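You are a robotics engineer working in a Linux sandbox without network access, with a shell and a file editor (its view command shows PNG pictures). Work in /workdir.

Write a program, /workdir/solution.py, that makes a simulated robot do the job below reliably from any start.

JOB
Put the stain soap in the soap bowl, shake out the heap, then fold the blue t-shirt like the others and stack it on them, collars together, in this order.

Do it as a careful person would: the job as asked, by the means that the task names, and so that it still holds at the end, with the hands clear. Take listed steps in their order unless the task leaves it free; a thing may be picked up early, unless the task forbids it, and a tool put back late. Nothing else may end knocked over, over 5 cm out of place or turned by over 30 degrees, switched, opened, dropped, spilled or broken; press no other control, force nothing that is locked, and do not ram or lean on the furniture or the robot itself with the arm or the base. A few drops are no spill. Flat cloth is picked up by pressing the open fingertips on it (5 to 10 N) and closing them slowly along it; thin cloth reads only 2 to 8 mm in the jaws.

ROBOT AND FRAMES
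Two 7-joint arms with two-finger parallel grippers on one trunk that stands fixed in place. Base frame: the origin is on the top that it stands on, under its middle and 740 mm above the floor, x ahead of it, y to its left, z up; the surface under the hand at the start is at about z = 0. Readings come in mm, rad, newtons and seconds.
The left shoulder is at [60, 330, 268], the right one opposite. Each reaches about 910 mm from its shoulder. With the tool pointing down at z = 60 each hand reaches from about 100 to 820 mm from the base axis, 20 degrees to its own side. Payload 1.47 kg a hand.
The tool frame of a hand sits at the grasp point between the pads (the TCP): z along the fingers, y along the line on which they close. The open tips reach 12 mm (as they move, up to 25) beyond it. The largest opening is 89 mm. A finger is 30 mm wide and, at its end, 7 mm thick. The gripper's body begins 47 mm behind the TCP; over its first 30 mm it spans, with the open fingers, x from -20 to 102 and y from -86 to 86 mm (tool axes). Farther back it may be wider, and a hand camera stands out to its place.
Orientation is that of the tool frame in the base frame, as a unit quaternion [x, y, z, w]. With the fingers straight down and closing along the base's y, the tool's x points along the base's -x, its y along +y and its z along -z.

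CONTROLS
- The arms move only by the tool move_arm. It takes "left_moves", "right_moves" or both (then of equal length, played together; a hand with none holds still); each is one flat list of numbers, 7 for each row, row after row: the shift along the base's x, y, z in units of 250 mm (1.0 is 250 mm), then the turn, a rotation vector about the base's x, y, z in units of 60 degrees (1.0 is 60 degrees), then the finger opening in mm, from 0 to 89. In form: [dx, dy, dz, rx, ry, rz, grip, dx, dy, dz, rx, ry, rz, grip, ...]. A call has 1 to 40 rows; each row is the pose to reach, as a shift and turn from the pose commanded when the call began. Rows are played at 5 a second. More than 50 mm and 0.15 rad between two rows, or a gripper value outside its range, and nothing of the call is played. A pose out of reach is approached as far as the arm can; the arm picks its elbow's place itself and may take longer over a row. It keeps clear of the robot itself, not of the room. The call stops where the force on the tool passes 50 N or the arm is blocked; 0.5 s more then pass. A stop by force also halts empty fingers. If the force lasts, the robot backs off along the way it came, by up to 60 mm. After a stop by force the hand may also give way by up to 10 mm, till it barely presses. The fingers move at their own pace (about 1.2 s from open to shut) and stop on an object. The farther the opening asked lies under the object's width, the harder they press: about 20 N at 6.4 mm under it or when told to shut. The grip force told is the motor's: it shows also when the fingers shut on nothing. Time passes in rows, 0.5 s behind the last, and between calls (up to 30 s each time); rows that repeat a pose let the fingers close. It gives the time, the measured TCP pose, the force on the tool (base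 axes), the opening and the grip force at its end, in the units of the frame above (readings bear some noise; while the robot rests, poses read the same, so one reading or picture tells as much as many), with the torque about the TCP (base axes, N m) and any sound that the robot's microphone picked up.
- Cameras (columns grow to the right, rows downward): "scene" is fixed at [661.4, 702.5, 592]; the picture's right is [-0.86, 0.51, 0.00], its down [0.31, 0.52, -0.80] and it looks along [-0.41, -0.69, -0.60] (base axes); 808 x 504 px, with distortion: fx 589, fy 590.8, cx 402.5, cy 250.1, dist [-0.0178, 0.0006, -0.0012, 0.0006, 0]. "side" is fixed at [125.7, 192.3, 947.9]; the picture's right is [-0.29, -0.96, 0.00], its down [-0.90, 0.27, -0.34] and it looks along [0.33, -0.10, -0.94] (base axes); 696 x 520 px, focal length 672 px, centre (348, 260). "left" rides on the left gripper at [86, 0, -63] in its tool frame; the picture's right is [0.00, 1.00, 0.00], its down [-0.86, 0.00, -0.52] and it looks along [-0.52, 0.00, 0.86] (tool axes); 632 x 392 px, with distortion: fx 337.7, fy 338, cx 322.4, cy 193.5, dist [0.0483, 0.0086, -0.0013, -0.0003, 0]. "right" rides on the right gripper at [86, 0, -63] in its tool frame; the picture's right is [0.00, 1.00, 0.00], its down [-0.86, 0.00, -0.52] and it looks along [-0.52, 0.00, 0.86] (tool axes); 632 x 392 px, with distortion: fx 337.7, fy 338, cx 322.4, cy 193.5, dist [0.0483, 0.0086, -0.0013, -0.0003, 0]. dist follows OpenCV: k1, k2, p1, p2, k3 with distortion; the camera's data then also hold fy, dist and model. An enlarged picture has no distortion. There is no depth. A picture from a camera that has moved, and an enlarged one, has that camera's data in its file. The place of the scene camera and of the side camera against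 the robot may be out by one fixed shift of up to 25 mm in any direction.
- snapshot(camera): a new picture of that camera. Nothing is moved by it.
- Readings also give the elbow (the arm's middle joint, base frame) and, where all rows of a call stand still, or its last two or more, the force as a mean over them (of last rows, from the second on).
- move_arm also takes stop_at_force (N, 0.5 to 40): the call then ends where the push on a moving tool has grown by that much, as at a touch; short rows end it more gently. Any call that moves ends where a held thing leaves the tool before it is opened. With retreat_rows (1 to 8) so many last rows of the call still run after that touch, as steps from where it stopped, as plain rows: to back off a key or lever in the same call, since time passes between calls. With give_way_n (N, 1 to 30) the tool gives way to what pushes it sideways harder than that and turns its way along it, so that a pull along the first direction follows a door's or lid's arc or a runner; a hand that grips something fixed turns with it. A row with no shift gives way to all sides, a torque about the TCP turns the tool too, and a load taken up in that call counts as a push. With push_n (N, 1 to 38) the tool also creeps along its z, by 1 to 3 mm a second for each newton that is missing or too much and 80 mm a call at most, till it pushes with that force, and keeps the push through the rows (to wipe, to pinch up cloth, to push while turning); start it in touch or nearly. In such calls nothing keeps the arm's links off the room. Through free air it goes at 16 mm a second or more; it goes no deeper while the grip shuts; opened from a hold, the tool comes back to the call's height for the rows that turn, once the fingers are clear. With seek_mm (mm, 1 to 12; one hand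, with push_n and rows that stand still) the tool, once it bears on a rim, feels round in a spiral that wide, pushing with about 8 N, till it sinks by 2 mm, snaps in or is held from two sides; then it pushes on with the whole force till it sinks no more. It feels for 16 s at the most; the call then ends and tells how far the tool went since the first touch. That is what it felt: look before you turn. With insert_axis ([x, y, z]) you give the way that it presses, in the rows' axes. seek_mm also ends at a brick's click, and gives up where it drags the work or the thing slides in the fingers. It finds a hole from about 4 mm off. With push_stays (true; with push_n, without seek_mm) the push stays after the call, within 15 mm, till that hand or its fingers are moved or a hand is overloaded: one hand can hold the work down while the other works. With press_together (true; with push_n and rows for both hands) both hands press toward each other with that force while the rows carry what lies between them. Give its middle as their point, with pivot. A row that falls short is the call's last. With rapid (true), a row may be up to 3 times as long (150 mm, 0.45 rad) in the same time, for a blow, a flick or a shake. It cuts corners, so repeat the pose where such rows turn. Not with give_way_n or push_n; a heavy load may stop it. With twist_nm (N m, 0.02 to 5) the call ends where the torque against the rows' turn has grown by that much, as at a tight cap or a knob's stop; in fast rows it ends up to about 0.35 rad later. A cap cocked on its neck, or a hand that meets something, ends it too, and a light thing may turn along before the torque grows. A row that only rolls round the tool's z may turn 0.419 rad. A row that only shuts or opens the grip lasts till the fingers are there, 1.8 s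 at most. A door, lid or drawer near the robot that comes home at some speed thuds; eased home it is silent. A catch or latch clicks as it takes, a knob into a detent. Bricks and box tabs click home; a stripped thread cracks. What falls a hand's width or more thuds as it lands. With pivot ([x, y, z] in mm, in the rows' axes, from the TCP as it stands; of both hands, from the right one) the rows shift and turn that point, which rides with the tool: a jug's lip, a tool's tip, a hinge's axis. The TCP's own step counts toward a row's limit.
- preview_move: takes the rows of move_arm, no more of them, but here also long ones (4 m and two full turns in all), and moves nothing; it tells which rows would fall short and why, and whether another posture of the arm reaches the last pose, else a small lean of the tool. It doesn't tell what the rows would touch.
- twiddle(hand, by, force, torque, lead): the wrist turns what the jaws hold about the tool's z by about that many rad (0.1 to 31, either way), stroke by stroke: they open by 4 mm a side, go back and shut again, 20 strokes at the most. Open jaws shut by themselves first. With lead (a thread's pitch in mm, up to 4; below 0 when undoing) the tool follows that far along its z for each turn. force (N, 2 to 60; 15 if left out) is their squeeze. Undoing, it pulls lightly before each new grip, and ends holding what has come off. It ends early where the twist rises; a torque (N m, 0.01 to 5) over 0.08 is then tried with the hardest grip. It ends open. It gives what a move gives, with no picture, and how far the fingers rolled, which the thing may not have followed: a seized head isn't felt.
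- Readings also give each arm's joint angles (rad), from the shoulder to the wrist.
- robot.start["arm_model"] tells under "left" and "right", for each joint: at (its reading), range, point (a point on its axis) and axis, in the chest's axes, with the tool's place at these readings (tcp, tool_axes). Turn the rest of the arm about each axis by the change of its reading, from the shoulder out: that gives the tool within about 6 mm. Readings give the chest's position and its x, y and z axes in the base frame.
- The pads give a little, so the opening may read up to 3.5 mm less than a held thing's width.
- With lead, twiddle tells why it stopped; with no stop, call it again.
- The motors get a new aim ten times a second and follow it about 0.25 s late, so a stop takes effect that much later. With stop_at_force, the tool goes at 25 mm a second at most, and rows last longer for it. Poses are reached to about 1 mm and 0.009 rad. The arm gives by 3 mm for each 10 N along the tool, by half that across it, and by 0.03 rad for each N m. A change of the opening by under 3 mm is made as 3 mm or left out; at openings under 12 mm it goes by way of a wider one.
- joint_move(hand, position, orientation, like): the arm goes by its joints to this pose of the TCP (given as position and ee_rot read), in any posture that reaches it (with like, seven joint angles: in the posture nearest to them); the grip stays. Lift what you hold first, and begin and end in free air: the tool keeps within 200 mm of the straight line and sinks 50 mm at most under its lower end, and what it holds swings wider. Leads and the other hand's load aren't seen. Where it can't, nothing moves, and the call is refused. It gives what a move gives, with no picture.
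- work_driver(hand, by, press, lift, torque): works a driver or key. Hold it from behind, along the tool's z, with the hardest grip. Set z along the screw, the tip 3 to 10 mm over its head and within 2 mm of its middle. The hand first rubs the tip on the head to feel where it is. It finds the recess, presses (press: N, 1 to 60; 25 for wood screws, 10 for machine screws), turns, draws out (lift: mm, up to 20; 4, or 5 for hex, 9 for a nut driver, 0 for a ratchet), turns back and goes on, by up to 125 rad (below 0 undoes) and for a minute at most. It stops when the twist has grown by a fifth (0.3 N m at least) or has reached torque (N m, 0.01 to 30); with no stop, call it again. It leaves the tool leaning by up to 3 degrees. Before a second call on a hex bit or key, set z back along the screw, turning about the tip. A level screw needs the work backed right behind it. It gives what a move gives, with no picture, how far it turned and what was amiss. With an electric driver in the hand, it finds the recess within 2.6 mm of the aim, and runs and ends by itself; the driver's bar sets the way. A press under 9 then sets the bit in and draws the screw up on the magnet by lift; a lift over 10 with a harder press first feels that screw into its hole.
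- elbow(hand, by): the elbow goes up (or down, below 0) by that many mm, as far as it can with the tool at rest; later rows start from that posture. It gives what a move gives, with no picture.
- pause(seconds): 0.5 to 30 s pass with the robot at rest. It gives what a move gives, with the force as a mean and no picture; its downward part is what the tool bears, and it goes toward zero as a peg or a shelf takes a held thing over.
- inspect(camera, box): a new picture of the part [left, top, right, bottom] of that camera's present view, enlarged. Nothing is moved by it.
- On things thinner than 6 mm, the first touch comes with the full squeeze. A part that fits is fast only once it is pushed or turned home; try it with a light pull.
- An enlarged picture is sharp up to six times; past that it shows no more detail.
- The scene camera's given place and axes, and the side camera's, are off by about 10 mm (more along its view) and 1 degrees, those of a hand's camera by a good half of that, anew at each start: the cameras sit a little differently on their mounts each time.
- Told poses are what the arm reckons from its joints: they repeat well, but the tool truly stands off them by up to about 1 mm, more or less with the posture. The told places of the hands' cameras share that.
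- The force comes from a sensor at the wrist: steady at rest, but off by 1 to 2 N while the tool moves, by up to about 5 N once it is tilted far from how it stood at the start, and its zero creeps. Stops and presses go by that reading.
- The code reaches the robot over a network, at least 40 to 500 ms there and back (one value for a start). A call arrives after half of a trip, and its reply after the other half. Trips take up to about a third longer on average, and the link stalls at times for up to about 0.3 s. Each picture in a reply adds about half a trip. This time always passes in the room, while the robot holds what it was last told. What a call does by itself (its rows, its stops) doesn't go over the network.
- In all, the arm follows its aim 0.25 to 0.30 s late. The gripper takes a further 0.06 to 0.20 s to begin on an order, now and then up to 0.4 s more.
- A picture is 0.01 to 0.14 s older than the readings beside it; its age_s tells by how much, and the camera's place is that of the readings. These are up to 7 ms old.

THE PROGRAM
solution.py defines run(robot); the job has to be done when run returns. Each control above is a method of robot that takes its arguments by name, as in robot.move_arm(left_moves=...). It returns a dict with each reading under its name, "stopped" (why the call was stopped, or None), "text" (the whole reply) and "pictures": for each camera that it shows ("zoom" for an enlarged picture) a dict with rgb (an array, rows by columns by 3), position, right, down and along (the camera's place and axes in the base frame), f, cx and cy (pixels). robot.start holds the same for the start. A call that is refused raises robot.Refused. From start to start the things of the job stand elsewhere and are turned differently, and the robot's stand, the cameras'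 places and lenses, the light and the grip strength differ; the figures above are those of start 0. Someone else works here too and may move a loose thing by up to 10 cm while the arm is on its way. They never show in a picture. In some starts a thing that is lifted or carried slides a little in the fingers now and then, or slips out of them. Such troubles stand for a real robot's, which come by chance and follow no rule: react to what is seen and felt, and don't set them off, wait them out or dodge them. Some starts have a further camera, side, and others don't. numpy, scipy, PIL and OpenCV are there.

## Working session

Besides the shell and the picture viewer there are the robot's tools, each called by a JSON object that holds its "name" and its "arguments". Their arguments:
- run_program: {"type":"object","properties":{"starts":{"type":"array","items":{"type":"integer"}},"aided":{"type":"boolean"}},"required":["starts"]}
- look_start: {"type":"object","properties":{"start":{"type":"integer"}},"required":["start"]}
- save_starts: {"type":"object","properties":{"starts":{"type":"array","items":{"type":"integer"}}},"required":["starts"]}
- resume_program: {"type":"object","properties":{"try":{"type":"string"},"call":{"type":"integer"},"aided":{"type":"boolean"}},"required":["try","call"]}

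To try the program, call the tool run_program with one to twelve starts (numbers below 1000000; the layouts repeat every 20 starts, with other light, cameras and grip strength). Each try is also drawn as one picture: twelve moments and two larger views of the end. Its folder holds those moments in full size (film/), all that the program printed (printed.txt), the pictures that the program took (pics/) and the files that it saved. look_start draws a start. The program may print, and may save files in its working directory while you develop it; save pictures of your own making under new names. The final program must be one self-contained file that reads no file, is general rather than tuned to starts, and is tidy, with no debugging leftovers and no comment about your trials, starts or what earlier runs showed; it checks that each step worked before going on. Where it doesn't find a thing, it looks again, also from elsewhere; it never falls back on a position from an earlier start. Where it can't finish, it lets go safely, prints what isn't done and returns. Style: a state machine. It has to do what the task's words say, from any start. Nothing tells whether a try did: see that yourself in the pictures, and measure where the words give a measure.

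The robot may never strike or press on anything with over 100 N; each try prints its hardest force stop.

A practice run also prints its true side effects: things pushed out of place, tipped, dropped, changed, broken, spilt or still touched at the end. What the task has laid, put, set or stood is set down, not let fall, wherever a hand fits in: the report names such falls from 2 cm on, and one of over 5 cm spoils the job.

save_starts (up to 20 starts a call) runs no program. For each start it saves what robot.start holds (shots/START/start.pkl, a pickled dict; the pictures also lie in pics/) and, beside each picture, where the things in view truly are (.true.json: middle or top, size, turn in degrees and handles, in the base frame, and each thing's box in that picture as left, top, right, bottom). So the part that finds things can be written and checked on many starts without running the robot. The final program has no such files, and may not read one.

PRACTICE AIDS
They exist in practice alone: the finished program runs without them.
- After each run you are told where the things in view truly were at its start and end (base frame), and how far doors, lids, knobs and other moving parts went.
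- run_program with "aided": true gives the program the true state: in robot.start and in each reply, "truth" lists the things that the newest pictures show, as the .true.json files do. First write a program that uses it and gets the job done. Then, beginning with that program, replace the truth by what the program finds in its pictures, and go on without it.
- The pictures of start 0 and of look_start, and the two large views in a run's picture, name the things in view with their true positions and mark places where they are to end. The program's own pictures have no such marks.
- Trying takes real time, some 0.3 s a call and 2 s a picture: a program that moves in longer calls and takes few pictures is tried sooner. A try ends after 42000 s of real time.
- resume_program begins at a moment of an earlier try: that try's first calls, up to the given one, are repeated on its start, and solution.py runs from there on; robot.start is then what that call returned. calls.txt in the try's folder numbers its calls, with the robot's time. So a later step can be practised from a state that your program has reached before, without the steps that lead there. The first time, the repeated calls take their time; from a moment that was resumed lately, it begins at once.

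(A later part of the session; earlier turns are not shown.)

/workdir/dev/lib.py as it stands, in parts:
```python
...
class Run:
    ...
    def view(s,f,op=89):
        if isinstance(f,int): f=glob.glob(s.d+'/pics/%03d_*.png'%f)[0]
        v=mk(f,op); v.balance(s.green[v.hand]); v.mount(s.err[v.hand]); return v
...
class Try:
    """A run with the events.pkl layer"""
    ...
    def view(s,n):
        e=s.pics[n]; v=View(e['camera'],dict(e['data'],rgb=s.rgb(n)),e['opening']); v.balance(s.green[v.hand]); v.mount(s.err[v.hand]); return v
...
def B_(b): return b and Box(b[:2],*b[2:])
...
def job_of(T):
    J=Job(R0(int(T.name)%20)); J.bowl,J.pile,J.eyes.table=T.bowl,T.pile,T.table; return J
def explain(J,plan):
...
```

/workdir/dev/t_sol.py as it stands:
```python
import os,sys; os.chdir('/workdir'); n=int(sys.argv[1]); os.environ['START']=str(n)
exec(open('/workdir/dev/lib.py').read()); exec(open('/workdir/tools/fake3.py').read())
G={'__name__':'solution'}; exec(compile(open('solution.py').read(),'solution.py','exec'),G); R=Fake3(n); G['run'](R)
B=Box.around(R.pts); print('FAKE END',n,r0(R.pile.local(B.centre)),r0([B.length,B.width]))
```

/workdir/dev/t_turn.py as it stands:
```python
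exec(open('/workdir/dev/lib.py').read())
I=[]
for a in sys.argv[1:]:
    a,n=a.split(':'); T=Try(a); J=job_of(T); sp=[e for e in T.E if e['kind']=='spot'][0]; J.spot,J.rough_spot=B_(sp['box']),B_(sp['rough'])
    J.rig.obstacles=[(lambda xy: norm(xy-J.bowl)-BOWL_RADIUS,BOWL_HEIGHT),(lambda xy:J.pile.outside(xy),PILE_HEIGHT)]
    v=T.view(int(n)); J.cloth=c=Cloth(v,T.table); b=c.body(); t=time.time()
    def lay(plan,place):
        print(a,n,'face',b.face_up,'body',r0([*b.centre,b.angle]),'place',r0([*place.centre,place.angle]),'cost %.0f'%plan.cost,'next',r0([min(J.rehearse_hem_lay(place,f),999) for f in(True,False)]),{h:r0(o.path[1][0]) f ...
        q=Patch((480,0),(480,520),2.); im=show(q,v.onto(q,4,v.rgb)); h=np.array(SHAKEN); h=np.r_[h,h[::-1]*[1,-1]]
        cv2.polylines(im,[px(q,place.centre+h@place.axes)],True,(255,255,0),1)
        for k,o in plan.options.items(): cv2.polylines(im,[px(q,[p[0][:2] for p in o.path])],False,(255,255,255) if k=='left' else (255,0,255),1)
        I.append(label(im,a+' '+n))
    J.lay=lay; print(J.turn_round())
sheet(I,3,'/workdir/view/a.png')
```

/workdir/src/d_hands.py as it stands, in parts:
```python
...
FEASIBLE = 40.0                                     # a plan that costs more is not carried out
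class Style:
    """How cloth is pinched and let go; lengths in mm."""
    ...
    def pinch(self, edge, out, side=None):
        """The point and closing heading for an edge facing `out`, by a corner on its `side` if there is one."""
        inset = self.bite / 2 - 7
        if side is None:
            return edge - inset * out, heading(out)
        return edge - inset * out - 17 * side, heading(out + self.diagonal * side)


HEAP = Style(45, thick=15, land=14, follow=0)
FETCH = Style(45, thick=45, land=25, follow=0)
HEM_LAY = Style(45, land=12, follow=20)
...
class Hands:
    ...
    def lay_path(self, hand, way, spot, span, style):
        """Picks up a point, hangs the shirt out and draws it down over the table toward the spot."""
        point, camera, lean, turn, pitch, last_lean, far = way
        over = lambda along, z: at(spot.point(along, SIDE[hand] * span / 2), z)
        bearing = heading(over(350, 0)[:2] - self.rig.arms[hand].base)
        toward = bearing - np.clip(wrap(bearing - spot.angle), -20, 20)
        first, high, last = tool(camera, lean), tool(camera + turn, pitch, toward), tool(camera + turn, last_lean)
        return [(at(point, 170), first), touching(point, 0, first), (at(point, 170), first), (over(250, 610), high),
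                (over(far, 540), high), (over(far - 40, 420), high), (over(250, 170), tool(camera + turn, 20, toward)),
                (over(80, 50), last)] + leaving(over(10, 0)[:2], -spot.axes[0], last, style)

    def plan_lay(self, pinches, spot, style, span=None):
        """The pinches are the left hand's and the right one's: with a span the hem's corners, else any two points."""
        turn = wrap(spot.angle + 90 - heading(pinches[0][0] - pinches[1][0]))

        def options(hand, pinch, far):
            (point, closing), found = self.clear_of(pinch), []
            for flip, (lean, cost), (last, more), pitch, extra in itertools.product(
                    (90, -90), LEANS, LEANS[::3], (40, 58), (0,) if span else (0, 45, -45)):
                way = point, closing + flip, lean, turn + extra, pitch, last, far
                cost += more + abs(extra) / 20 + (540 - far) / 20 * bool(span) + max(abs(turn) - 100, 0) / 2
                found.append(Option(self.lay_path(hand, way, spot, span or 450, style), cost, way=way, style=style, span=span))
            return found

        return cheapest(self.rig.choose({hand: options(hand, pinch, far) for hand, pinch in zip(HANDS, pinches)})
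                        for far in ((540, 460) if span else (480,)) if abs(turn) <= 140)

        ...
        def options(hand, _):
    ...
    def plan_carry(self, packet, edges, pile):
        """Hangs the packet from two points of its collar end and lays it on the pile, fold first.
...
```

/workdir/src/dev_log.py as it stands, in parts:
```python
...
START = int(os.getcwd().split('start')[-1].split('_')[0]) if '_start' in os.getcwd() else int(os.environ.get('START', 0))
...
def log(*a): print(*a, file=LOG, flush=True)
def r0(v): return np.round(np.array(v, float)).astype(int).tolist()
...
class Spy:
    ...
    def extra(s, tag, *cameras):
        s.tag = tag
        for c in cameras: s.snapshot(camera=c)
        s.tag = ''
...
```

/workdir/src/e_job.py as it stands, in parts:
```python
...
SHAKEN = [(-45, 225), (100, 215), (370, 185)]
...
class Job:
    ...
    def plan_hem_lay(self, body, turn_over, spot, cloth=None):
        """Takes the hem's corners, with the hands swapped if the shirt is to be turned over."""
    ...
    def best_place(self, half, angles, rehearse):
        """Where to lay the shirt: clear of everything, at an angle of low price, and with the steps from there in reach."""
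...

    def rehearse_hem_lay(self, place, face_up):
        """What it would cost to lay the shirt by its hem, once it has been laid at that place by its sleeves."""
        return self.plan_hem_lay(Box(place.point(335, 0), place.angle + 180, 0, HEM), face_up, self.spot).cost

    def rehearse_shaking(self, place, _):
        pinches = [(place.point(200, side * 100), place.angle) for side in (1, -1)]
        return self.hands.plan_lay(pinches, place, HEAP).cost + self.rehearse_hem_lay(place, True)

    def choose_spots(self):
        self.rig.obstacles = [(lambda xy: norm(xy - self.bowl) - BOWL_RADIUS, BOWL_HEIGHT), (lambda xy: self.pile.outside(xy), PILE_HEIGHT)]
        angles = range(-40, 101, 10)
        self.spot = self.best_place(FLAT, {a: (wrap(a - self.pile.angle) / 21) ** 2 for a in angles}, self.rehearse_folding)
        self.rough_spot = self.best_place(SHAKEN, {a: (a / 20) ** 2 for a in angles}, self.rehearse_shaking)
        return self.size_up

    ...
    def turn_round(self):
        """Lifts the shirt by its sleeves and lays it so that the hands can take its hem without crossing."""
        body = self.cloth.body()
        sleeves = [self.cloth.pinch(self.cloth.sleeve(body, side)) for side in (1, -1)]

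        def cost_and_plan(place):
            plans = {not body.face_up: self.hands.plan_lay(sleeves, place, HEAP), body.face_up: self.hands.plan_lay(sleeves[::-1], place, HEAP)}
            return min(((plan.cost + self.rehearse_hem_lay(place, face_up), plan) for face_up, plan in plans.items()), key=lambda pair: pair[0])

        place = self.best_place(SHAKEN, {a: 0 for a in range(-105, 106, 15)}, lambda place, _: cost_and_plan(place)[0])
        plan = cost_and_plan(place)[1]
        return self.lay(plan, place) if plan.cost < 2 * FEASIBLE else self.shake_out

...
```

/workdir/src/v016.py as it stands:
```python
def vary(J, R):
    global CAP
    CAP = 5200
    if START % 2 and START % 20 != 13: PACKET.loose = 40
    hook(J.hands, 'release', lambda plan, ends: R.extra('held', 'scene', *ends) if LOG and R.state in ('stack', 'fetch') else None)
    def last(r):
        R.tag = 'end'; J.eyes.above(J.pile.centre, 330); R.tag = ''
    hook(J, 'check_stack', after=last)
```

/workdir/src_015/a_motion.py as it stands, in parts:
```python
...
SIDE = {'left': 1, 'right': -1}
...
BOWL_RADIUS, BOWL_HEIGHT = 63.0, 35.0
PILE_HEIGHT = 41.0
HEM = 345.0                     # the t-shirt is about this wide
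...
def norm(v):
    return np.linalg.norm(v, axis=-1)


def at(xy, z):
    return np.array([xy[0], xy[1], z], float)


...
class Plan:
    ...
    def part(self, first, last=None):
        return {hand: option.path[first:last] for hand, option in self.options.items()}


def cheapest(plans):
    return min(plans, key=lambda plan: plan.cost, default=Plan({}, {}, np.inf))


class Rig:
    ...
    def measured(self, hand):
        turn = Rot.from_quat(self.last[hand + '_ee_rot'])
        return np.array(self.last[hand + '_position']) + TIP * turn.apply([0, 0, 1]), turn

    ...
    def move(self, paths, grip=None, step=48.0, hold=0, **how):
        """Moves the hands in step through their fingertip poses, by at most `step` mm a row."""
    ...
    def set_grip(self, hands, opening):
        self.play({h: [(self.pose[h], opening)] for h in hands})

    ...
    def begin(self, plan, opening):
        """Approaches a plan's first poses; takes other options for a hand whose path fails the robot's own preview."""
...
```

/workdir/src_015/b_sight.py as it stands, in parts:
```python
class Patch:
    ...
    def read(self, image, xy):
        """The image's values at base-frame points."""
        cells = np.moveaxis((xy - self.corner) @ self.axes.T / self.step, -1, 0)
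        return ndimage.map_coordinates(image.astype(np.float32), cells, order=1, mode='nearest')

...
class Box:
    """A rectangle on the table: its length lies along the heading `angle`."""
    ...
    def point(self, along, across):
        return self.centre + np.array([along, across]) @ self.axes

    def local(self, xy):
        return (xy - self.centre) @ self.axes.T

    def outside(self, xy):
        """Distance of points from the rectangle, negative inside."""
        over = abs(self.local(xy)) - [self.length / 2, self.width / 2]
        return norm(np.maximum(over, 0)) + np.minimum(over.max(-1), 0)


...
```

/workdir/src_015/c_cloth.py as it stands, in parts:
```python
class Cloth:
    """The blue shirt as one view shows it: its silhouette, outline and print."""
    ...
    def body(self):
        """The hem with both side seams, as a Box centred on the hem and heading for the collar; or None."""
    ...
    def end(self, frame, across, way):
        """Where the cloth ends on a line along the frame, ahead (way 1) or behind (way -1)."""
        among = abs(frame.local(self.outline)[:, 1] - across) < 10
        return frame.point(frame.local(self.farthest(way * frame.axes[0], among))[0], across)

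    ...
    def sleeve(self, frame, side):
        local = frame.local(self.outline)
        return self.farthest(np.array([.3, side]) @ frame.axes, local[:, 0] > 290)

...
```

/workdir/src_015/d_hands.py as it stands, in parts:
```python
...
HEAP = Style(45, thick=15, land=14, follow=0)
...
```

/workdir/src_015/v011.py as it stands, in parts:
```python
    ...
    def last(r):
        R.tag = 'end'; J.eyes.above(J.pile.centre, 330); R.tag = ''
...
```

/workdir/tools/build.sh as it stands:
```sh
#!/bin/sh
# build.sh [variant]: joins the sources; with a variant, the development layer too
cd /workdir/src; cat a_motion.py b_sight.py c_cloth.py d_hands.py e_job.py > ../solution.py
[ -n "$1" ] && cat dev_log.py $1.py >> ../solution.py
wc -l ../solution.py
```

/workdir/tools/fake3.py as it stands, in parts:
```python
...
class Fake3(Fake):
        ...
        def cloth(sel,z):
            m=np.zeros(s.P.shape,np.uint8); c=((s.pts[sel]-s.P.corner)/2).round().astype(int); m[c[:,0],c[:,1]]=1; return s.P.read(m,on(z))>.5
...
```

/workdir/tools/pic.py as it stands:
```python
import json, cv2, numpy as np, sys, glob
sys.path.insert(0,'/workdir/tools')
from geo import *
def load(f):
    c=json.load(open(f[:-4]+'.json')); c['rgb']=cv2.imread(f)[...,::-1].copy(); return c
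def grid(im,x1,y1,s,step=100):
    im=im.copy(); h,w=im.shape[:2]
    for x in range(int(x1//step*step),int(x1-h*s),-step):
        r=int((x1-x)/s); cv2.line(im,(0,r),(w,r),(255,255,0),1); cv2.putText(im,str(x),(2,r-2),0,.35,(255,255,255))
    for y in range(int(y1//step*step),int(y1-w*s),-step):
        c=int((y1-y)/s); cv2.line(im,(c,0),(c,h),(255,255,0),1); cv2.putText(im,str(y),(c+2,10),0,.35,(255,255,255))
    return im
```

```bash
cd /workdir; cat > dev/t_turn3.py <<'E'
exec(open('/workdir/dev/lib.py').read())
a,n='82',62; T=Try(a); J=job_of(T); sp=[e for e in T.E if e['kind']=='spot'][0]; J.spot,J.rough_spot=B_(sp['box']),B_(sp['rough'])
J.rig.obstacles=[(lambda xy: norm(xy-J.bowl)-BOWL_RADIUS,BOWL_HEIGHT),(lambda xy:J.pile.outside(xy),PILE_HEIGHT)]
v=T.view(int(n)); J.cloth=c=Cloth(v,T.table); b=c.body(); sl=[HEAP.pinch(c.end(b,s*140,1),b.axes[0]) for s in(1,-1)]
for p in (Box((420,140),-90,0,0),Box((430,200),-90,0,0),Box((300,-70),30,0,0)):
    pl=J.hands.plan_lay(sl[::-1],p,HEAP,280); print(pl.cost); explain(J,pl)
E
python dev/t_turn3.py
```

```text
508.6541897714089
left strain [5629.0] own 1.9 (array([293.74190742,  99.57898056]), -252.2905871955419, 0, -103.84394596652642, 58, 0, 540)
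    0 [294, 100, 170] [0.78, -0.45, -0.0, 2.57, -0.0, 1.02, 2.66] [0.0] [1.3]
    1 [294, 100, 0] [0.78, 0.01, 0.0, 2.76, 0.0, 0.38, 2.66] [0.0] [2.8]
    2 [294, 100, 170] [0.78, -0.45, -0.0, 2.57, -0.0, 1.02, 2.66] [0.0] [2.8]
    3 [560, -110, 610] [0.87, 0.19, -0.39, 1.15, 0.73, 1.03, 0.47] [0.0] [6.6]
    4 [560, -400, 540] [1.03, 0.74, -0.28, 0.65, 0.57, 0.83, 0.79] [0.247] [509.0]
    5 [560, -360, 420] [0.87, 1.26, -0.15, -0.05, 0.46, 0.97, 0.91] [0.009] [542.2]
    6 [560, -110, 170] [0.51, 2.01, -0.14, -0.05, 0.48, 2.48, 1.12] [2.125] [5629.0]
    7 [560, 60, 50] [0.36, 2.06, -0.2, -0.05, 0.32, 2.66, 0.82] [1.81] [5629.0]
    8 [560, 130, 14] [0.22, 2.06, -0.19, -0.05, 0.33, 2.66, 0.71] [1.746] [5629.0]
    9 [560, 130, 17] [0.21, 2.06, -0.18, -0.05, 0.37, 2.66, 0.72] [1.745] [5629.0]
    10 [560, 130, 124] [0.23, 1.97, -0.17, -0.05, 0.42, 2.77, 0.74] [1.777] [5629.0]
right strain [1.3] own 1.9 (array([ 360.89257879, -172.90719135]), -252.2905871955419, 0, -103.84394596652642, 40, 0, 540)
    0 [361, -173, 170] [0.48, -0.41, 0.0, 2.54, 0.0, 1.01, -1.4] [0.0] [0.0]
    1 [361, -173, 0] [0.48, 0.04, 0.0, 2.72, 0.0, 0.39, -1.4] [0.0] [1.3]
    2 [361, -173, 170] [0.48, -0.41, -0.0, 2.54, 0.0, 1.01, -1.4] [0.0] [1.3]
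    3 [280, -110, 610] [0.05, -0.8, 0.41, 1.64, 0.11, 1.57, 0.42] [0.0] [1.3]
    4 [280, -400, 540] [0.14, -1.14, -0.22, 2.06, -0.09, 1.52, -0.12] [0.0] [1.3]
    5 [280, -360, 420] [0.09, -1.44, -0.17, 2.54, -0.08, 1.35, -0.07] [0.0] [1.3]
    6 [280, -110, 170] [0.36, -0.91, 0.61, 2.86, 0.35, 0.83, 0.56] [0.0] [1.3]
    7 [280, 60, 50] [0.1, 0.31, 0.96, 2.3, -0.4, 0.7, 1.28] [0.0] [1.3]
    8 [280, 130, 14] [0.34, 0.61, 0.83, 2.05, -0.65, 0.77, 1.5] [0.0] [1.3]
    9 [280, 130, 17] [0.34, 0.6, 0.83, 2.05, -0.64, 0.77, 1.5] [0.0] [1.3]
    10 [280, 130, 124] [0.24, 0.37, 0.96, 1.99, -0.37, 0.96, 1.32] [0.0] [1.3]
gap [(127, 18, 22), (127, 18, 22), (127, 18, 22), (171, 13, 19), (199, 21, 22), (192, 16, 22), (217, 8, 19), (64, 8, 19), (41, 8, 19), (46, 8, 19), (44, 7, 19)]
29.670684118213675
left strain [11.4] own 5.9 (array([293.74190742,  99.57898056]), -252.2905871955419, 0, -103.84394596652642, 58, 0, 460)
    0 [294, 100, 170] [0.78, -0.45, -0.0, 2.57, -0.0, 1.02, 2.66] [0.0] [1.3]
    1 [294, 100, 0] [0.78, 0.01, 0.0, 2.76, 0.0, 0.38, 2.66] [0.0] [2.8]
    2 [294, 100, 170] [0.78, -0.45, -0.0, 2.57, -0.0, 1.02, 2.66] [0.0] [2.8]
    3 [570, -50, 610] [0.93, 0.07, -0.5, 1.29, 0.7, 1.01, 0.38] [0.0] [8.4]
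    4 [570, -260, 540] [1.04, 0.54, -0.45, 0.9, 0.71, 0.83, 0.6] [0.0] [11.4]
    5 [570, -220, 420] [1.12, 0.33, -0.41, 1.5, 0.91, 0.49, 0.23] [0.0] [11.4]
    6 [570, -50, 170] [1.03, 0.41, -0.5, 1.76, 0.53, 0.77, 0.32] [0.0] [11.4]
    7 [570, 120, 50] [0.89, 0.53, -0.55, 1.88, 0.37, 0.83, 0.21] [0.0] [11.4]
    8 [570, 190, 14] [0.79, 0.55, -0.55, 1.99, 0.42, 0.72, 0.05] [0.0] [11.4]
    9 [570, 190, 17] [0.79, 0.54, -0.55, 1.99, 0.42, 0.73, 0.05] [0.0] [11.4]
    10 [570, 190, 124] [0.83, 0.34, -0.62, 1.92, 0.24, 0.96, 0.17] [0.0] [11.4]
right strain [1.3] own 5.9 (array([ 360.89257879, -172.90719135]), -252.2905871955419, 0, -103.84394596652642, 40, 0, 460)
    0 [361, -173, 170] [0.48, -0.41, 0.0, 2.54, 0.0, 1.01, -1.4] [0.0] [0.0]
    1 [361, -173, 0] [0.48, 0.04, 0.0, 2.72, 0.0, 0.39, -1.4] [0.0] [1.3]
    2 [361, -173, 170] [0.48, -0.41, -0.0, 2.54, 0.0, 1.01, -1.4] [0.0] [1.3]
    3 [290, -50, 610] [0.12, -0.69, 0.48, 1.6, 0.11, 1.49, 0.57] [0.0] [1.3]
    4 [290, -260, 540] [0.19, -1.1, 0.01, 2.1, 0.08, 1.45, 0.15] [0.0] [1.3]
    5 [290, -220, 420] [0.22, -1.35, 0.12, 2.55, 0.14, 1.24, 0.23] [0.0] [1.3]
    6 [290, -50, 170] [0.33, -0.68, 0.68, 2.74, 0.32, 0.69, 0.66] [0.0] [1.3]
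    7 [290, 120, 50] [0.22, 0.54, 0.93, 2.06, -0.59, 0.83, 1.44] [0.0] [1.3]
    8 [290, 190, 14] [0.45, 0.79, 0.84, 1.78, -0.73, 0.91, 1.54] [0.0] [1.3]
    9 [290, 190, 17] [0.44, 0.79, 0.84, 1.78, -0.73, 0.92, 1.54] [0.0] [1.3]
    10 [290, 190, 124] [0.4, 0.6, 0.93, 1.72, -0.54, 1.1, 1.43] [0.0] [1.3]
gap [(127, 18, 22), (127, 18, 22), (127, 18, 22), (155, 13, 19), (181, 15, 19), (158, 15, 22), (111, 15, 22), (53, 12, 14), (39, 12, 14), (39, 12, 14), (32, 11, 14)]
18.882959430060662
left strain [1.5] own 4.0 (array([293.74190742,  99.57898056]), -72.29058719554189, 0, 16.156054033473595, 40, 0, 460)
    0 [294, 100, 170] [0.78, -0.45, -0.0, 2.57, -0.0, 1.02, -0.48] [0.0] [0.0]
    1 [294, 100, 0] [0.78, 0.01, 0.0, 2.76, 0.0, 0.38, -0.48] [0.0] [1.5]
    2 [294, 100, 170] [0.78, -0.45, -0.0, 2.57, -0.0, 1.02, -0.48] [0.0] [1.5]
    3 [447, 176, 610] [0.59, -0.39, 0.06, 1.5, -0.45, 1.5, -0.42] [0.0] [1.5]
    4 [628, 281, 540] [0.38, -0.12, -0.19, 1.51, -0.25, 1.08, -0.76] [0.0] [1.5]
    5 [594, 261, 420] [0.39, -0.31, -0.16, 2.04, -0.39, 0.78, -0.57] [0.0] [1.5]
    6 [447, 176, 170] [0.53, -0.34, -0.07, 2.59, -0.37, 0.63, -0.25] [0.0] [1.5]
    7 [299, 91, 50] [0.8, -0.14, -0.02, 2.71, -0.01, 0.58, -0.19] [0.0] [1.5]
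    8 [239, 56, 14] [0.95, -0.05, 0.05, 2.76, 0.01, 0.43, 0.01] [0.0] [1.5]
    9 [239, 56, 17] [0.95, -0.06, 0.05, 2.76, 0.01, 0.44, 0.01] [0.0] [1.5]
    10 [239, 56, 124] [0.95, -0.38, 0.04, 2.66, 0.02, 0.86, -0.0] [0.0] [1.5]
right strain [9.4] own 4.0 (array([ 360.89257879, -172.90719135]), -252.2905871955419, 0, 16.156054033473595, 58, 0, 460)
    0 [361, -173, 170] [0.48, -0.41, 0.0, 2.54, 0.0, 1.01, -1.4] [0.0] [0.0]
    1 [361, -173, 0] [0.48, 0.04, 0.0, 2.72, 0.0, 0.39, -1.4] [0.0] [1.3]
    2 [361, -173, 170] [0.48, -0.41, -0.0, 2.54, 0.0, 1.01, -1.4] [0.0] [1.3]
    3 [587, -66, 610] [0.53, -0.21, -0.07, 1.64, 0.07, 0.7, -1.74] [0.0] [1.3]
    4 [768, 39, 540] [0.51, 0.58, -0.07, 0.82, 0.13, 0.73, -1.74] [0.0] [6.7]
    5 [734, 19, 420] [0.52, 0.31, -0.05, 1.57, 0.19, 0.25, -1.84] [0.0] [9.4]
    6 [587, -66, 170] [0.54, 0.19, -0.09, 2.04, 0.07, 0.57, -1.75] [0.0] [9.4]
    7 [439, -151, 50] [0.54, 0.1, -0.1, 2.42, 0.02, 0.62, -1.73] [0.0] [9.4]
    8 [379, -186, 14] [0.53, 0.01, -0.1, 2.68, 0.0, 0.45, -1.74] [0.0] [9.4]
    9 [379, -186, 17] [0.53, 0.0, -0.1, 2.68, 0.0, 0.46, -1.74] [0.0] [9.4]
    10 [379, -186, 124] [0.52, -0.29, -0.1, 2.59, -0.04, 0.85, -1.71] [0.0] [9.4]
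gap [(62, 22, 22), (62, 22, 22), (62, 22, 22), (98, 22, 22), (98, 22, 22), (98, 22, 22), (75, 22, 22), (61, 22, 22), (61, 22, 22), (61, 22, 22), (61, 22, 22)]
```

```bash
cd /workdir; python - <<'E'
def sub(f,a,b):
    s=open(f).read(); assert s.count(a)==1,(f,a,s.count(a)); open(f,'w').write(s.replace(a,b))
d='src/d_hands.py'; e='src/e_job.py'
sub(d,"point, camera, lean, turn, pitch, last_lean, far = way\n        over = lambda along, z: at(spot.point(along, SIDE[hand] * span / 2), z)","point, camera, lean, turn, pitch, last_lean, far, scale = way\n        over = lambda along, z: at(spot.point(along * scale, SIDE[hand] * span / 2), z * scale)")
sub(d,'''    def plan_lay(self, pinches, spot, style, span=None):
        """The pinches are the left hand's and the right one's: with a span the hem's corners, else any two points."""''','''    def plan_lay(self, pinches, spot, style, span=None, scale=1.0):
        """The pinches are the left hand's and the right one's; `span` is their distance along the cloth, if it is known,
        and `scale` the share of the shirt's length that hangs from them."""''')
sub(d,"turn + extra, pitch, last, far\n","turn + extra, pitch, last, far, scale\n")
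sub(e,'''        """Lifts the shirt by its sleeves and lays it so that the hands can take its hem without crossing."""
        body = self.cloth.body()
        sleeves = [self.cloth.pinch(self.cloth.sleeve(body, side)) for side in (1, -1)]

        def cost_and_plan(place):
            plans = {not body.face_up: self.hands.plan_lay(sleeves, place, HEAP), body.face_up: self.hands.plan_lay(sleeves[::-1], place, HEAP)}
            return min(((plan.cost + self.rehearse_hem_lay(place, face_up), plan) for face_up, plan in plans.items()), key=lambda pair: pair[0])

        place = self.best_place(SHAKEN, {a: 0 for a in range(-105, 106, 15)}, lambda place, _: cost_and_plan(place)[0])
        plan = cost_and_plan(place)[1]
''','''        """Lifts the shirt by the end opposite its hem and lays it so that the hands can take the hem without crossing."""
        body = self.cloth.body()
        pinches = [SHOULDER.pinch(self.cloth.end(body, side * 140, 1), body.axes[0]) for side in (1, -1)]
        length = max(body.local(point)[0] for point, _ in pinches)

        def cost_and_plan(place, budget=np.inf):
            found = [(np.inf, cheapest([]))]
            for order, face_up in ((pinches, not body.face_up), (pinches[::-1], body.face_up)):
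                after = self.rehearse_hem_lay(place, length, face_up)
                if after < min(budget, 2 * FEASIBLE):
                    plan = self.hands.plan_lay(order, place, SHOULDER, 280, min((length + 60) / 490, 1))
                    found.append((plan.cost + after, plan))
            return min(found, key=lambda pair: pair[0])

        place = self.best_place([(-45, 225), (100, 225), (length + 30, 185)], {a: 0 for a in range(-105, 106, 15)},
                                lambda place, budget: cost_and_plan(place, budget)[0])
        plan = cost_and_plan(place)[1]
''')
sub(e,'''    def rehearse_hem_lay(self, place, face_up):
        """What it would cost to lay the shirt by its hem, once it has been laid at that place by its sleeves."""
        return self.plan_hem_lay(Box(place.point(335, 0), place.angle + 180, 0, HEM), face_up, self.spot).cost
''','''    def rehearse_hem_lay(self, place, length, face_up):
        """What it would cost to lay the shirt by its hem, once that length of it has been laid at the place by the other end."""
        return self.plan_hem_lay(Box(place.point(length, 0), place.angle + 180, 0, HEM), face_up, self.spot).cost
''')
sub(e,"self.rehearse_hem_lay(place, True)","self.rehearse_hem_lay(place, 340, True)")
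sub(d,"FETCH = Style","SHOULDER = Style(45, thick=15, land=14, follow=20)\nFETCH = Style")
E
python dev/t_turn.py 82:62 92:62 80:79 83:90 92:94 95:80 82:78 82:110 87:94
```

```text
Traceback (most recent call last):
  File "/workdir/dev/t_turn.py", line 13, in <module>
    J.lay=lay; print(J.turn_round())
                     ~~~~~~~~~~~~^^
  File "e_job.py", line 332, in turn_round
  File "/workdir/dev/t_turn.py", line 8, in lay
    print(a,n,'face',b.face_up,'body',r0([*b.centre,b.angle]),'place',r0([*place.centre,place.angle]),'cost %.0f'%plan.cost,'next',r0([min(J.rehearse_hem_lay(place,f),999) for f in(True,False)]),{h:r0(o.path[1][0]) for h,o in plan.options.items()},'%.0f s'%(time.time()-t))
                                                                                                                                           ~~~~~~~~~~~~~~~~~~^^^^^^^^^
TypeError: Job.rehearse_hem_lay() missing 1 required positional argument: 'face_up'
```

View /workdir/view/a.png

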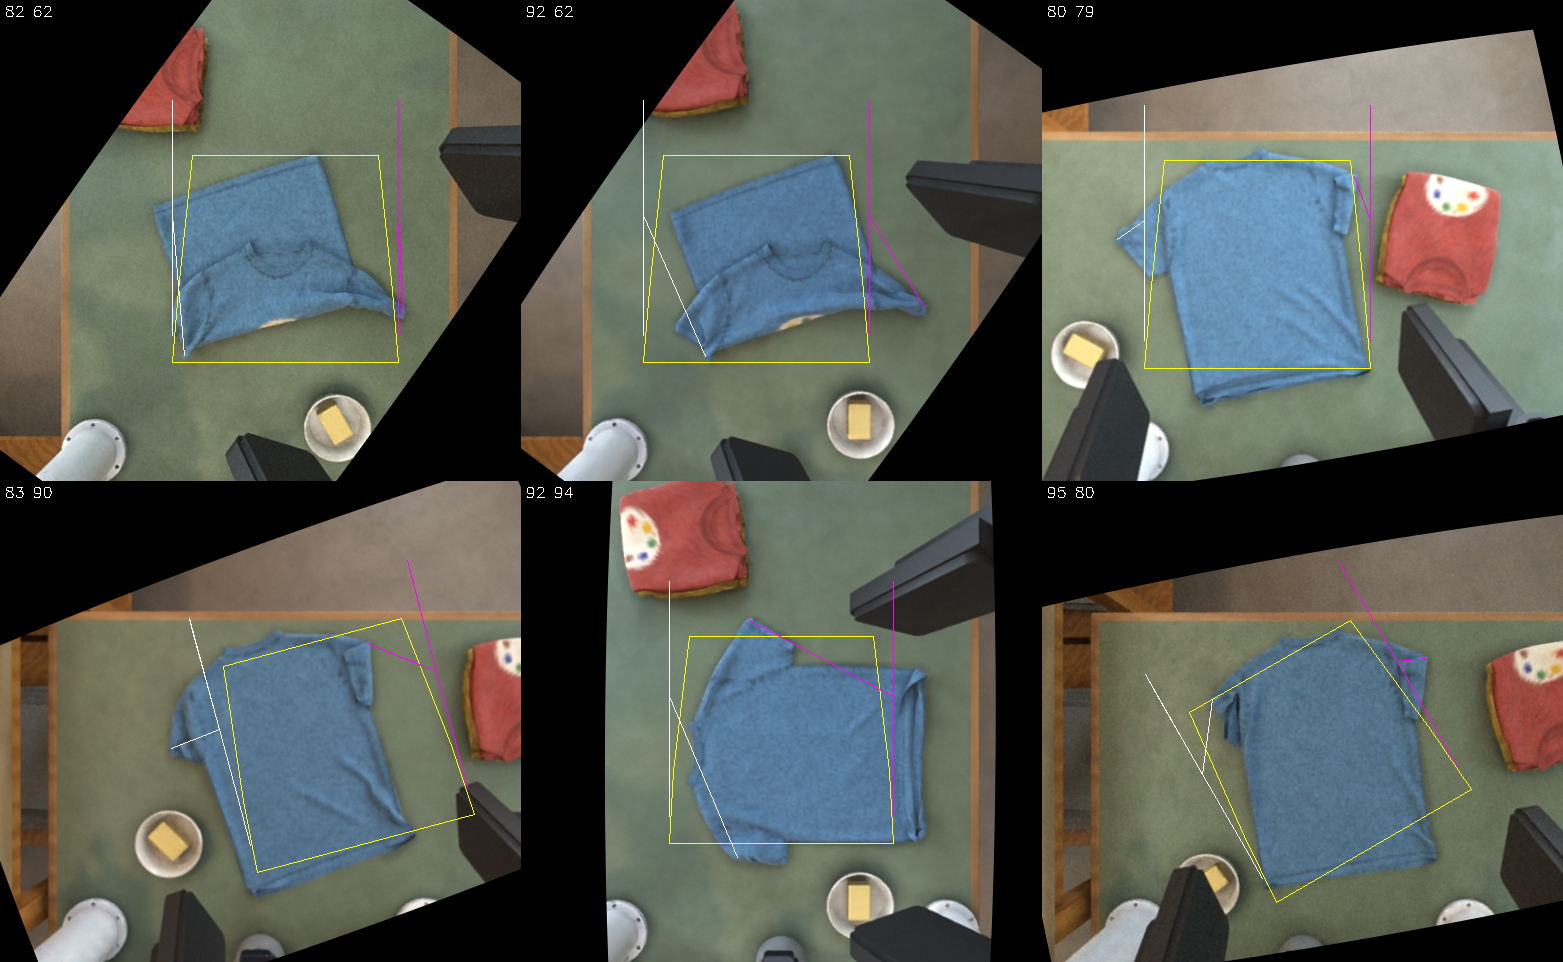

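```bash
cd /workdir; sed -i 's/J.rehearse_hem_lay(place,f)/J.rehearse_hem_lay(place,max(b.local(o.path[1][0][:2])[0] for o in plan.options.values()),f)/' dev/t_turn.py; python dev/t_turn.py 82:62 92:62 80:79 83:90 92:94 95:80 82:78 82:110 87:94
```

```text
82 62 face False body [604, 52, -162] place [420, 130, -90] cost 10 next [999, 10] {'left': [294, 100, 0], 'right': [361, -173, 0]} 12 s
None
92 62 face False body [598, 59, -161] place [420, 180, -90] cost 13 next [999, 13] {'left': [288, 99, 0], 'right': [355, -174, 0]} 12 s
None
80 79 face False body [183, 41, 11] place [250, 80, 0] cost 10 next [6, 999] {'left': [576, 261, 0], 'right': [630, -14, 0]} 2 s
None
83 90 face False body [179, -146, 19] place [250, -240, 45] cost 13 next [17, 999] {'left': [549, 133, 0], 'right': [642, -131, 0]} 8 s
None
92 94 face False body [412, -285, -271] place [270, -90, 15] cost 11 next [15, 398] {'left': [277, 138, 0], 'right': [557, 133, 0]} 11 s
None
95 80 face False body [170, -94, 9] place [290, -210, 60] cost 12 next [25, 146] {'left': [585, 110, 0], 'right': [627, -167, 0]} 11 s
None
82 78 face True body [414, 208, -88] place [270, -140, 15] cost 20 next [11, 309] {'left': [288, -233, 4], 'right': [567, -217, 0]} 12 s
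None
82 110 face False body [411, -299, -264] place [260, -60, 15] cost 10 next [12, 319] {'left': [231, 107, 0], 'right': [510, 133, 0]} 11 s
None
87 94 face False body [129, -14, 2] place [260, -200, 60] cost 16 next [13, 140] {'left': [565, 139, 0], 'right': [572, -141, 0]} 12 s
None
```

View /workdir/view/a.png

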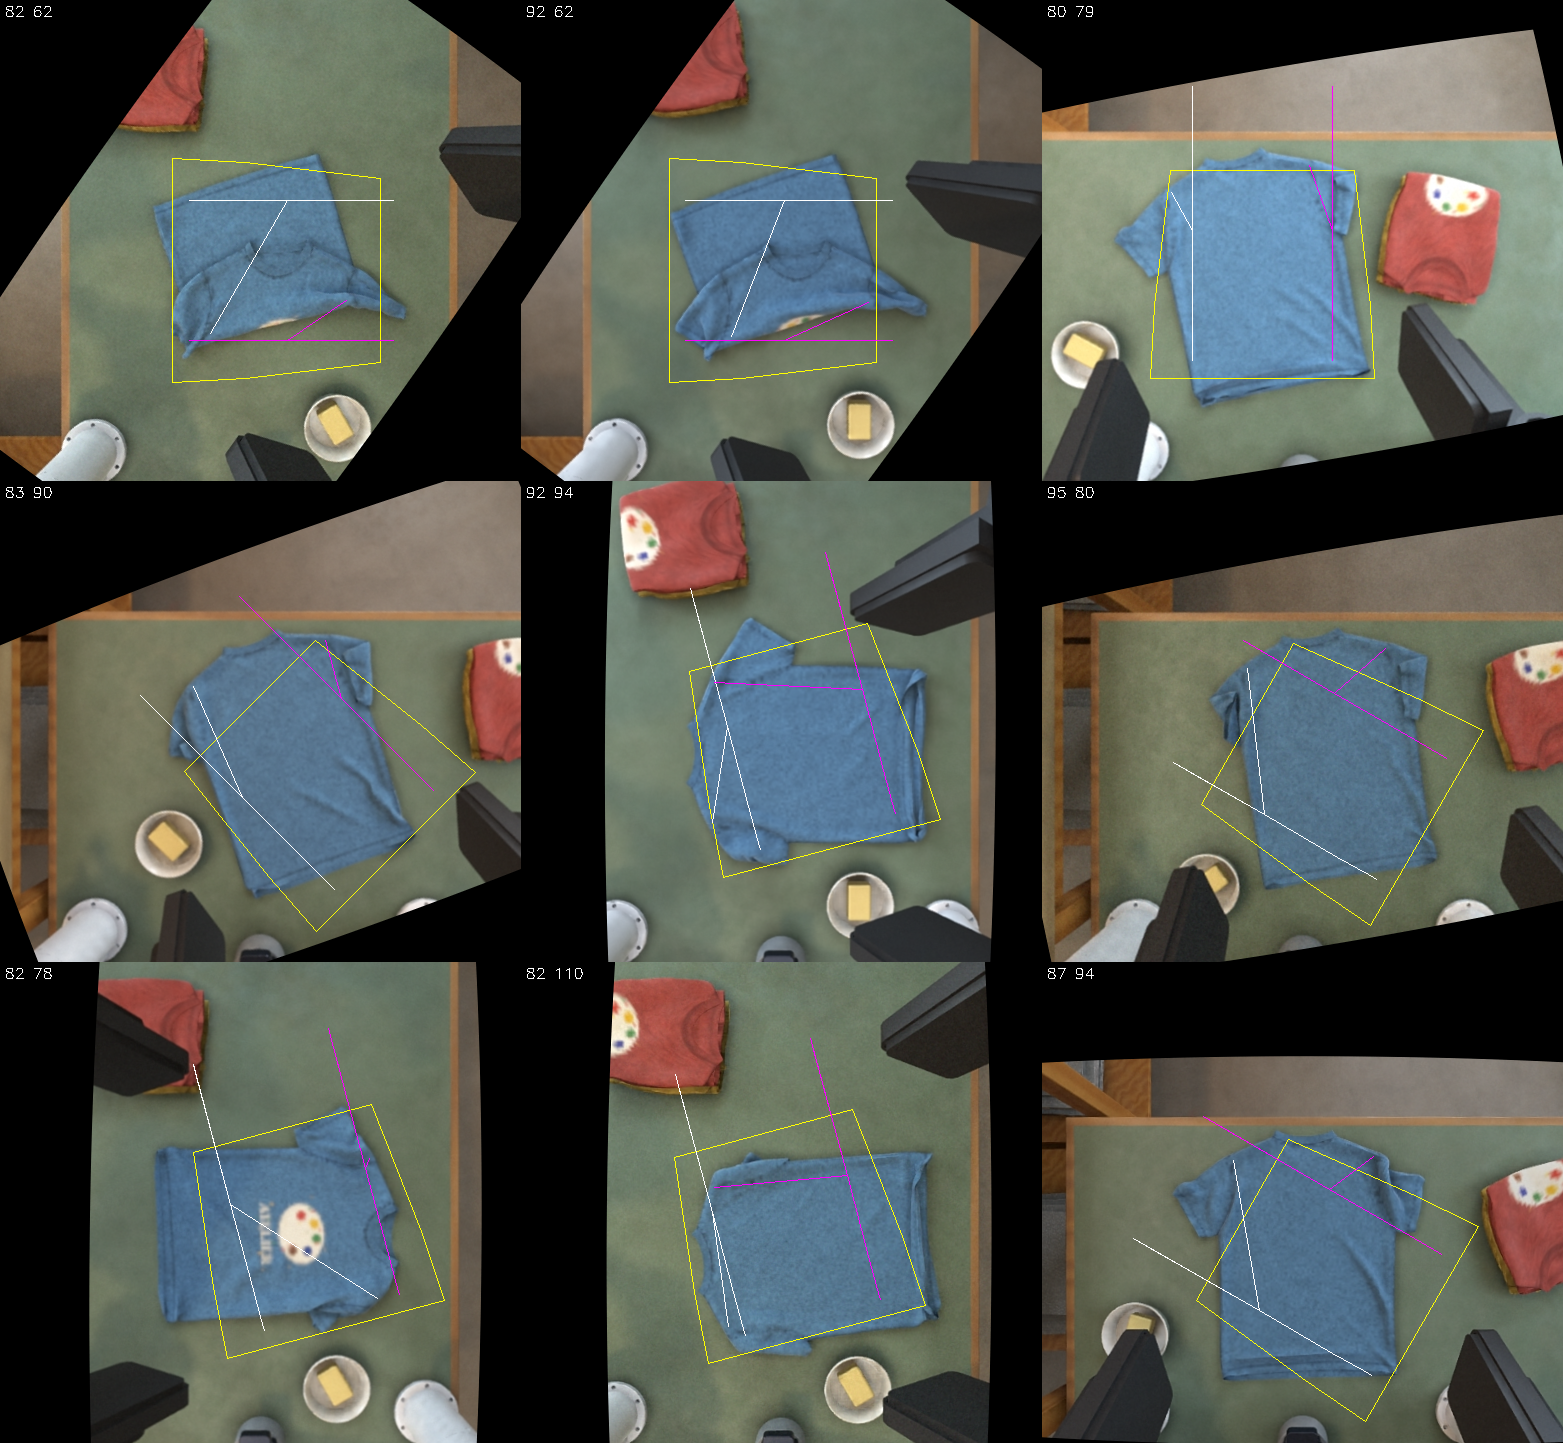

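```bash
cd /workdir; cat >> src/v016.py <<'E'
    if START in (122, 132): HEM_LAY.follow = 40
E
tools/build.sh v016; (python dev/t_sol.py 2 2>&1 | grep -vE "^  [0-9p]" | cut -c1-200 | tail -32) & (python dev/t_sol.py 9 2>&1 | grep -vE "^  [0-9p]" | cut -c1-200| tail -8); wait
```

```text
1495 ../solution.py
STATE stack n 122 t 267.8 real 23 19:55:31
take cost 34.8 {'left': ([203, 1, 1], 89, 4, '->', [438, -353, 75], [4, 0, -9, 65, -7, -20, 29, -6, -9], 24), 'right': ([225, -145, 0], -76, 1, '->', [392, -493, 72], [1, 0, 5, 25, -1, 0, 15, -1, 4], 
   fake: packet
STATE check_stack n 132 t 293.4 real 25 19:55:34
MEASURE check_stack [474.8, -441.9, -17.9, 243.3, 202.5] out 5 excess -10 pile [479.2, -443.6, -17.9, 232.4, 207.3] rel [-5, 0]
let_go
END 314.2 real 26
FAKE END 9 [-7, 0] [249, 205]
STATE fold_side n 78 t 163.6 real 33 19:55:41
take cost 5.8 {'right': ([246, -251, 4], -91, 20, '->', [341, -253, 12], [], ''), 'left': ([166, 101, 0], -91, 0, '->', [451, 95, 20], [], '')}
   fake: flat
STATE check_sides n 87 t 183.8 real 33 19:55:42
STATE fold_side n 92 t 196.6 real 34 19:55:42
take cost 0.0 {'right': ([571, -258, 0], 89, 0, '->', [466, -256, 12], [], ''), 'left': ([664, 90, 0], 89, 0, '->', [380, 96, 20], [], '')}
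   fake: flat
STATE check_sides n 101 t 216.8 real 34 19:55:42
MEASURE check_sides [410.9, -27.9, 88.8, 486.1, 199.5] out 6 excess -16 pile [802.4, 225.4, 87.0, 232.5, 207.9] rel [-274, 378]
STATE fold_half n 106 t 229.6 real 34 19:55:42
take cost 11.6 {'left': ([342, 194, 4], 44, 20, '->', [333, -227, 28], [], ''), 'right': ([493, 192, 0], -46, 0, '->', [484, -231, 27], [], '')}
   fake: packet
STATE check_packet n 115 t 251.0 real 34 19:55:43
MEASURE check_packet [408.5, -149.8, 88.4, 241.3, 200.4] out 3 excess -12 pile [802.7, 225.4, 87.1, 232.5, 207.7] rel [-395, 375]
STATE stack n 124 t 272.6 real 35 19:55:43
take cost 72.4 {'left': ([480, -246, 1], -5, 4, '->', [873, 155, 76], [0, -4, -3, 40, -16, -2, -6, -32, 2], 24), 'right': ([332, -240, 3], 167, 15, '->', [725, 164, 79], [8, -13, -11, 56, -46, -19, 46
   near 52 10 20.0 (np.int64(19), np.int64(27))
   near 52 11 13.0 (np.int64(19), np.int64(27))
   near 52 12 8.0 (np.int64(19), np.int64(27))
   near 53 0 8.0 (np.int64(19), np.int64(27))
   near 53 1 9.0 (np.int64(19), np.int64(27))
   near 53 2 9.0 (np.int64(19), np.int64(27))
   near 53 3 9.0 (np.int64(19), np.int64(27))
   near 53 4 10.0 (np.int64(19), np.int64(27))
   near 53 5 11.0 (np.int64(19), np.int64(27))
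   near 53 6 11.0 (np.int64(19), np.int64(27))
   fake: packet
STATE check_stack n 134 t 298.8 real 38 19:55:46
MEASURE check_stack [802.8, 220.5, 87.3, 243.5, 202.3] out 5 excess -10 pile [802.7, 225.4, 87.1, 232.5, 207.7] rel [-5, 0]
let_go
END 319.6 real 38
FAKE END 2 [-7, 0] [249, 205]
```

```bash
cd /workdir; cat > src/vdry.py <<'E'
def vary(J, R):
    def dry():
        J.soap_done = True; J.choose_spots(); rig = J.rig
        packet = Box(J.spot.point(95, 0), J.spot.angle, 237, 210)
        plan = J.hands.plan_carry(packet, {s: packet.point(-118, s * 74) for s in (1, -1)}, J.pile)
        plan = rig.begin(plan, 70); rig.set_grip(plan.hands, 8)
        for k in range(2, len(plan.options['left'].path)):
            try: rig.move(plan.part(k, k + 1), step=35)
            except Trouble as t: log('TROUBLE', k, t, R.last['text'][:600])
            log('AT', k, {h: r0(rig.measured(h)[0] - o.path[k][0]) for h, o in plan.options.items()})
            if k in (6, 8): R.extra('dry', 'scene', 'left', 'right')
        return None
    J.put_soap = dry
E
tools/build.sh vdry
```

```text
1499 ../solution.py
```

{"name": "run_program", "arguments": {"starts": [82,92,2,12], "aided": true}}

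```text
start 82: the program ran to its end; ended at 105 s after 48 calls; force stops 0; side effects: none; picture: runs/016_start82/film.png
truly, at the start (base frame, mm): stain soap middle [559.0, 149.0, 13.0], turned -105.0 degrees; bowl top [119.0, -149.0, 5.0], turned -53.0 degrees; blue painting t-shirt middle [422.0, 212.0, 35.0], its own corners (two of the hem, then the upper outer ends) [[412.0, 292.0, 2.0], [443.0, 221.0, 1.0], [327.0, 179.0, 1.0], [483.0, 284.0, 3.0]], the middle of its top edge [386.0, 112.0, 2.0], 17% lying open; soap bowl middle [119.0, -149.0, 18.0], turned -53.0 degrees
truly, at the end (base frame, mm): stain soap middle [559.0, 149.0, 13.0], turned -105.0 degrees; bowl top [119.0, -149.0, 5.0], turned -53.0 degrees; blue painting t-shirt middle [422.0, 212.0, 35.0], its own corners (two of the hem, then the upper outer ends) [[412.0, 292.0, 2.0], [443.0, 221.0, 1.0], [327.0, 179.0, 1.0], [483.0, 284.0, 3.0]], the middle of its top edge [386.0, 112.0, 2.0], 17% lying open
Not done: the blue shirt is not neatly on the pile

start 92: the program ran to its end; ended at 103 s after 48 calls; force stops 0; side effects: none; picture: runs/016_start92/film.png
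truly, at the start (base frame, mm): stain soap middle [586.0, 172.0, 13.0], turned -96.0 degrees; bowl top [125.0, -153.0, 5.0], turned -119.0 degrees; blue painting t-shirt middle [410.0, 200.0, 35.0], its own corners (two of the hem, then the upper outer ends) [[419.0, 280.0, 2.0], [433.0, 202.0, 1.0], [310.0, 190.0, 1.0], [486.0, 255.0, 3.0]], the middle of its top edge [351.0, 111.0, 2.0], 17% lying open; soap bowl middle [125.0, -153.0, 18.0], turned -119.0 degrees
truly, at the end (base frame, mm): stain soap middle [586.0, 172.0, 13.0], turned -96.0 degrees; bowl top [125.0, -153.0, 5.0], turned -119.0 degrees; blue painting t-shirt middle [410.0, 200.0, 35.0], its own corners (two of the hem, then the upper outer ends) [[419.0, 280.0, 2.0], [433.0, 202.0, 1.0], [310.0, 190.0, 1.0], [486.0, 255.0, 3.0]], the middle of its top edge [351.0, 111.0, 2.0], 17% lying open
Not done: the blue shirt is not neatly on the pile

start 2: the program ran to its end; ended at 93 s after 44 calls; force stops 0; side effects: none; picture: runs/016_start2/film.png
truly, at the start (base frame, mm): stain soap middle [559.0, 149.0, 13.0], turned -105.0 degrees; bowl top [119.0, -149.0, 5.0], turned -53.0 degrees; blue painting t-shirt middle [422.0, 212.0, 35.0], its own corners (two of the hem, then the upper outer ends) [[412.0, 292.0, 2.0], [443.0, 221.0, 1.0], [327.0, 179.0, 1.0], [483.0, 284.0, 3.0]], the middle of its top edge [386.0, 112.0, 2.0], 17% lying open
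truly, at the end (base frame, mm): stain soap middle [559.0, 149.0, 13.0], turned -105.0 degrees; bowl top [119.0, -149.0, 5.0], turned -53.0 degrees; blue painting t-shirt middle [422.0, 212.0, 35.0], its own corners (two of the hem, then the upper outer ends) [[412.0, 292.0, 2.0], [443.0, 221.0, 1.0], [327.0, 179.0, 1.0], [483.0, 284.0, 3.0]], the middle of its top edge [386.0, 112.0, 2.0], 17% lying open
Not done: the blue shirt is not neatly on the pile

start 12: the program ran to its end; ended at 97 s after 47 calls; force stops 0; side effects: none; picture: runs/016_start12/film.png
truly, at the start (base frame, mm): stain soap middle [586.0, 172.0, 13.0], turned -96.0 degrees; bowl top [125.0, -153.0, 5.0], turned -119.0 degrees; blue painting t-shirt middle [410.0, 200.0, 35.0], its own corners (two of the hem, then the upper outer ends) [[419.0, 280.0, 2.0], [433.0, 202.0, 1.0], [310.0, 190.0, 1.0], [486.0, 255.0, 3.0]], the middle of its top edge [351.0, 111.0, 2.0], 17% lying open
truly, at the end (base frame, mm): stain soap middle [586.0, 172.0, 13.0], turned -96.0 degrees; bowl top [125.0, -153.0, 5.0], turned -119.0 degrees; blue painting t-shirt middle [410.0, 200.0, 35.0], its own corners (two of the hem, then the upper outer ends) [[419.0, 280.0, 2.0], [433.0, 202.0, 1.0], [310.0, 190.0, 1.0], [486.0, 255.0, 3.0]], the middle of its top edge [351.0, 111.0, 2.0], 17% lying open
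Trouble in letting go: a move fell short
Not done: the blue shirt is not neatly on the pile
```

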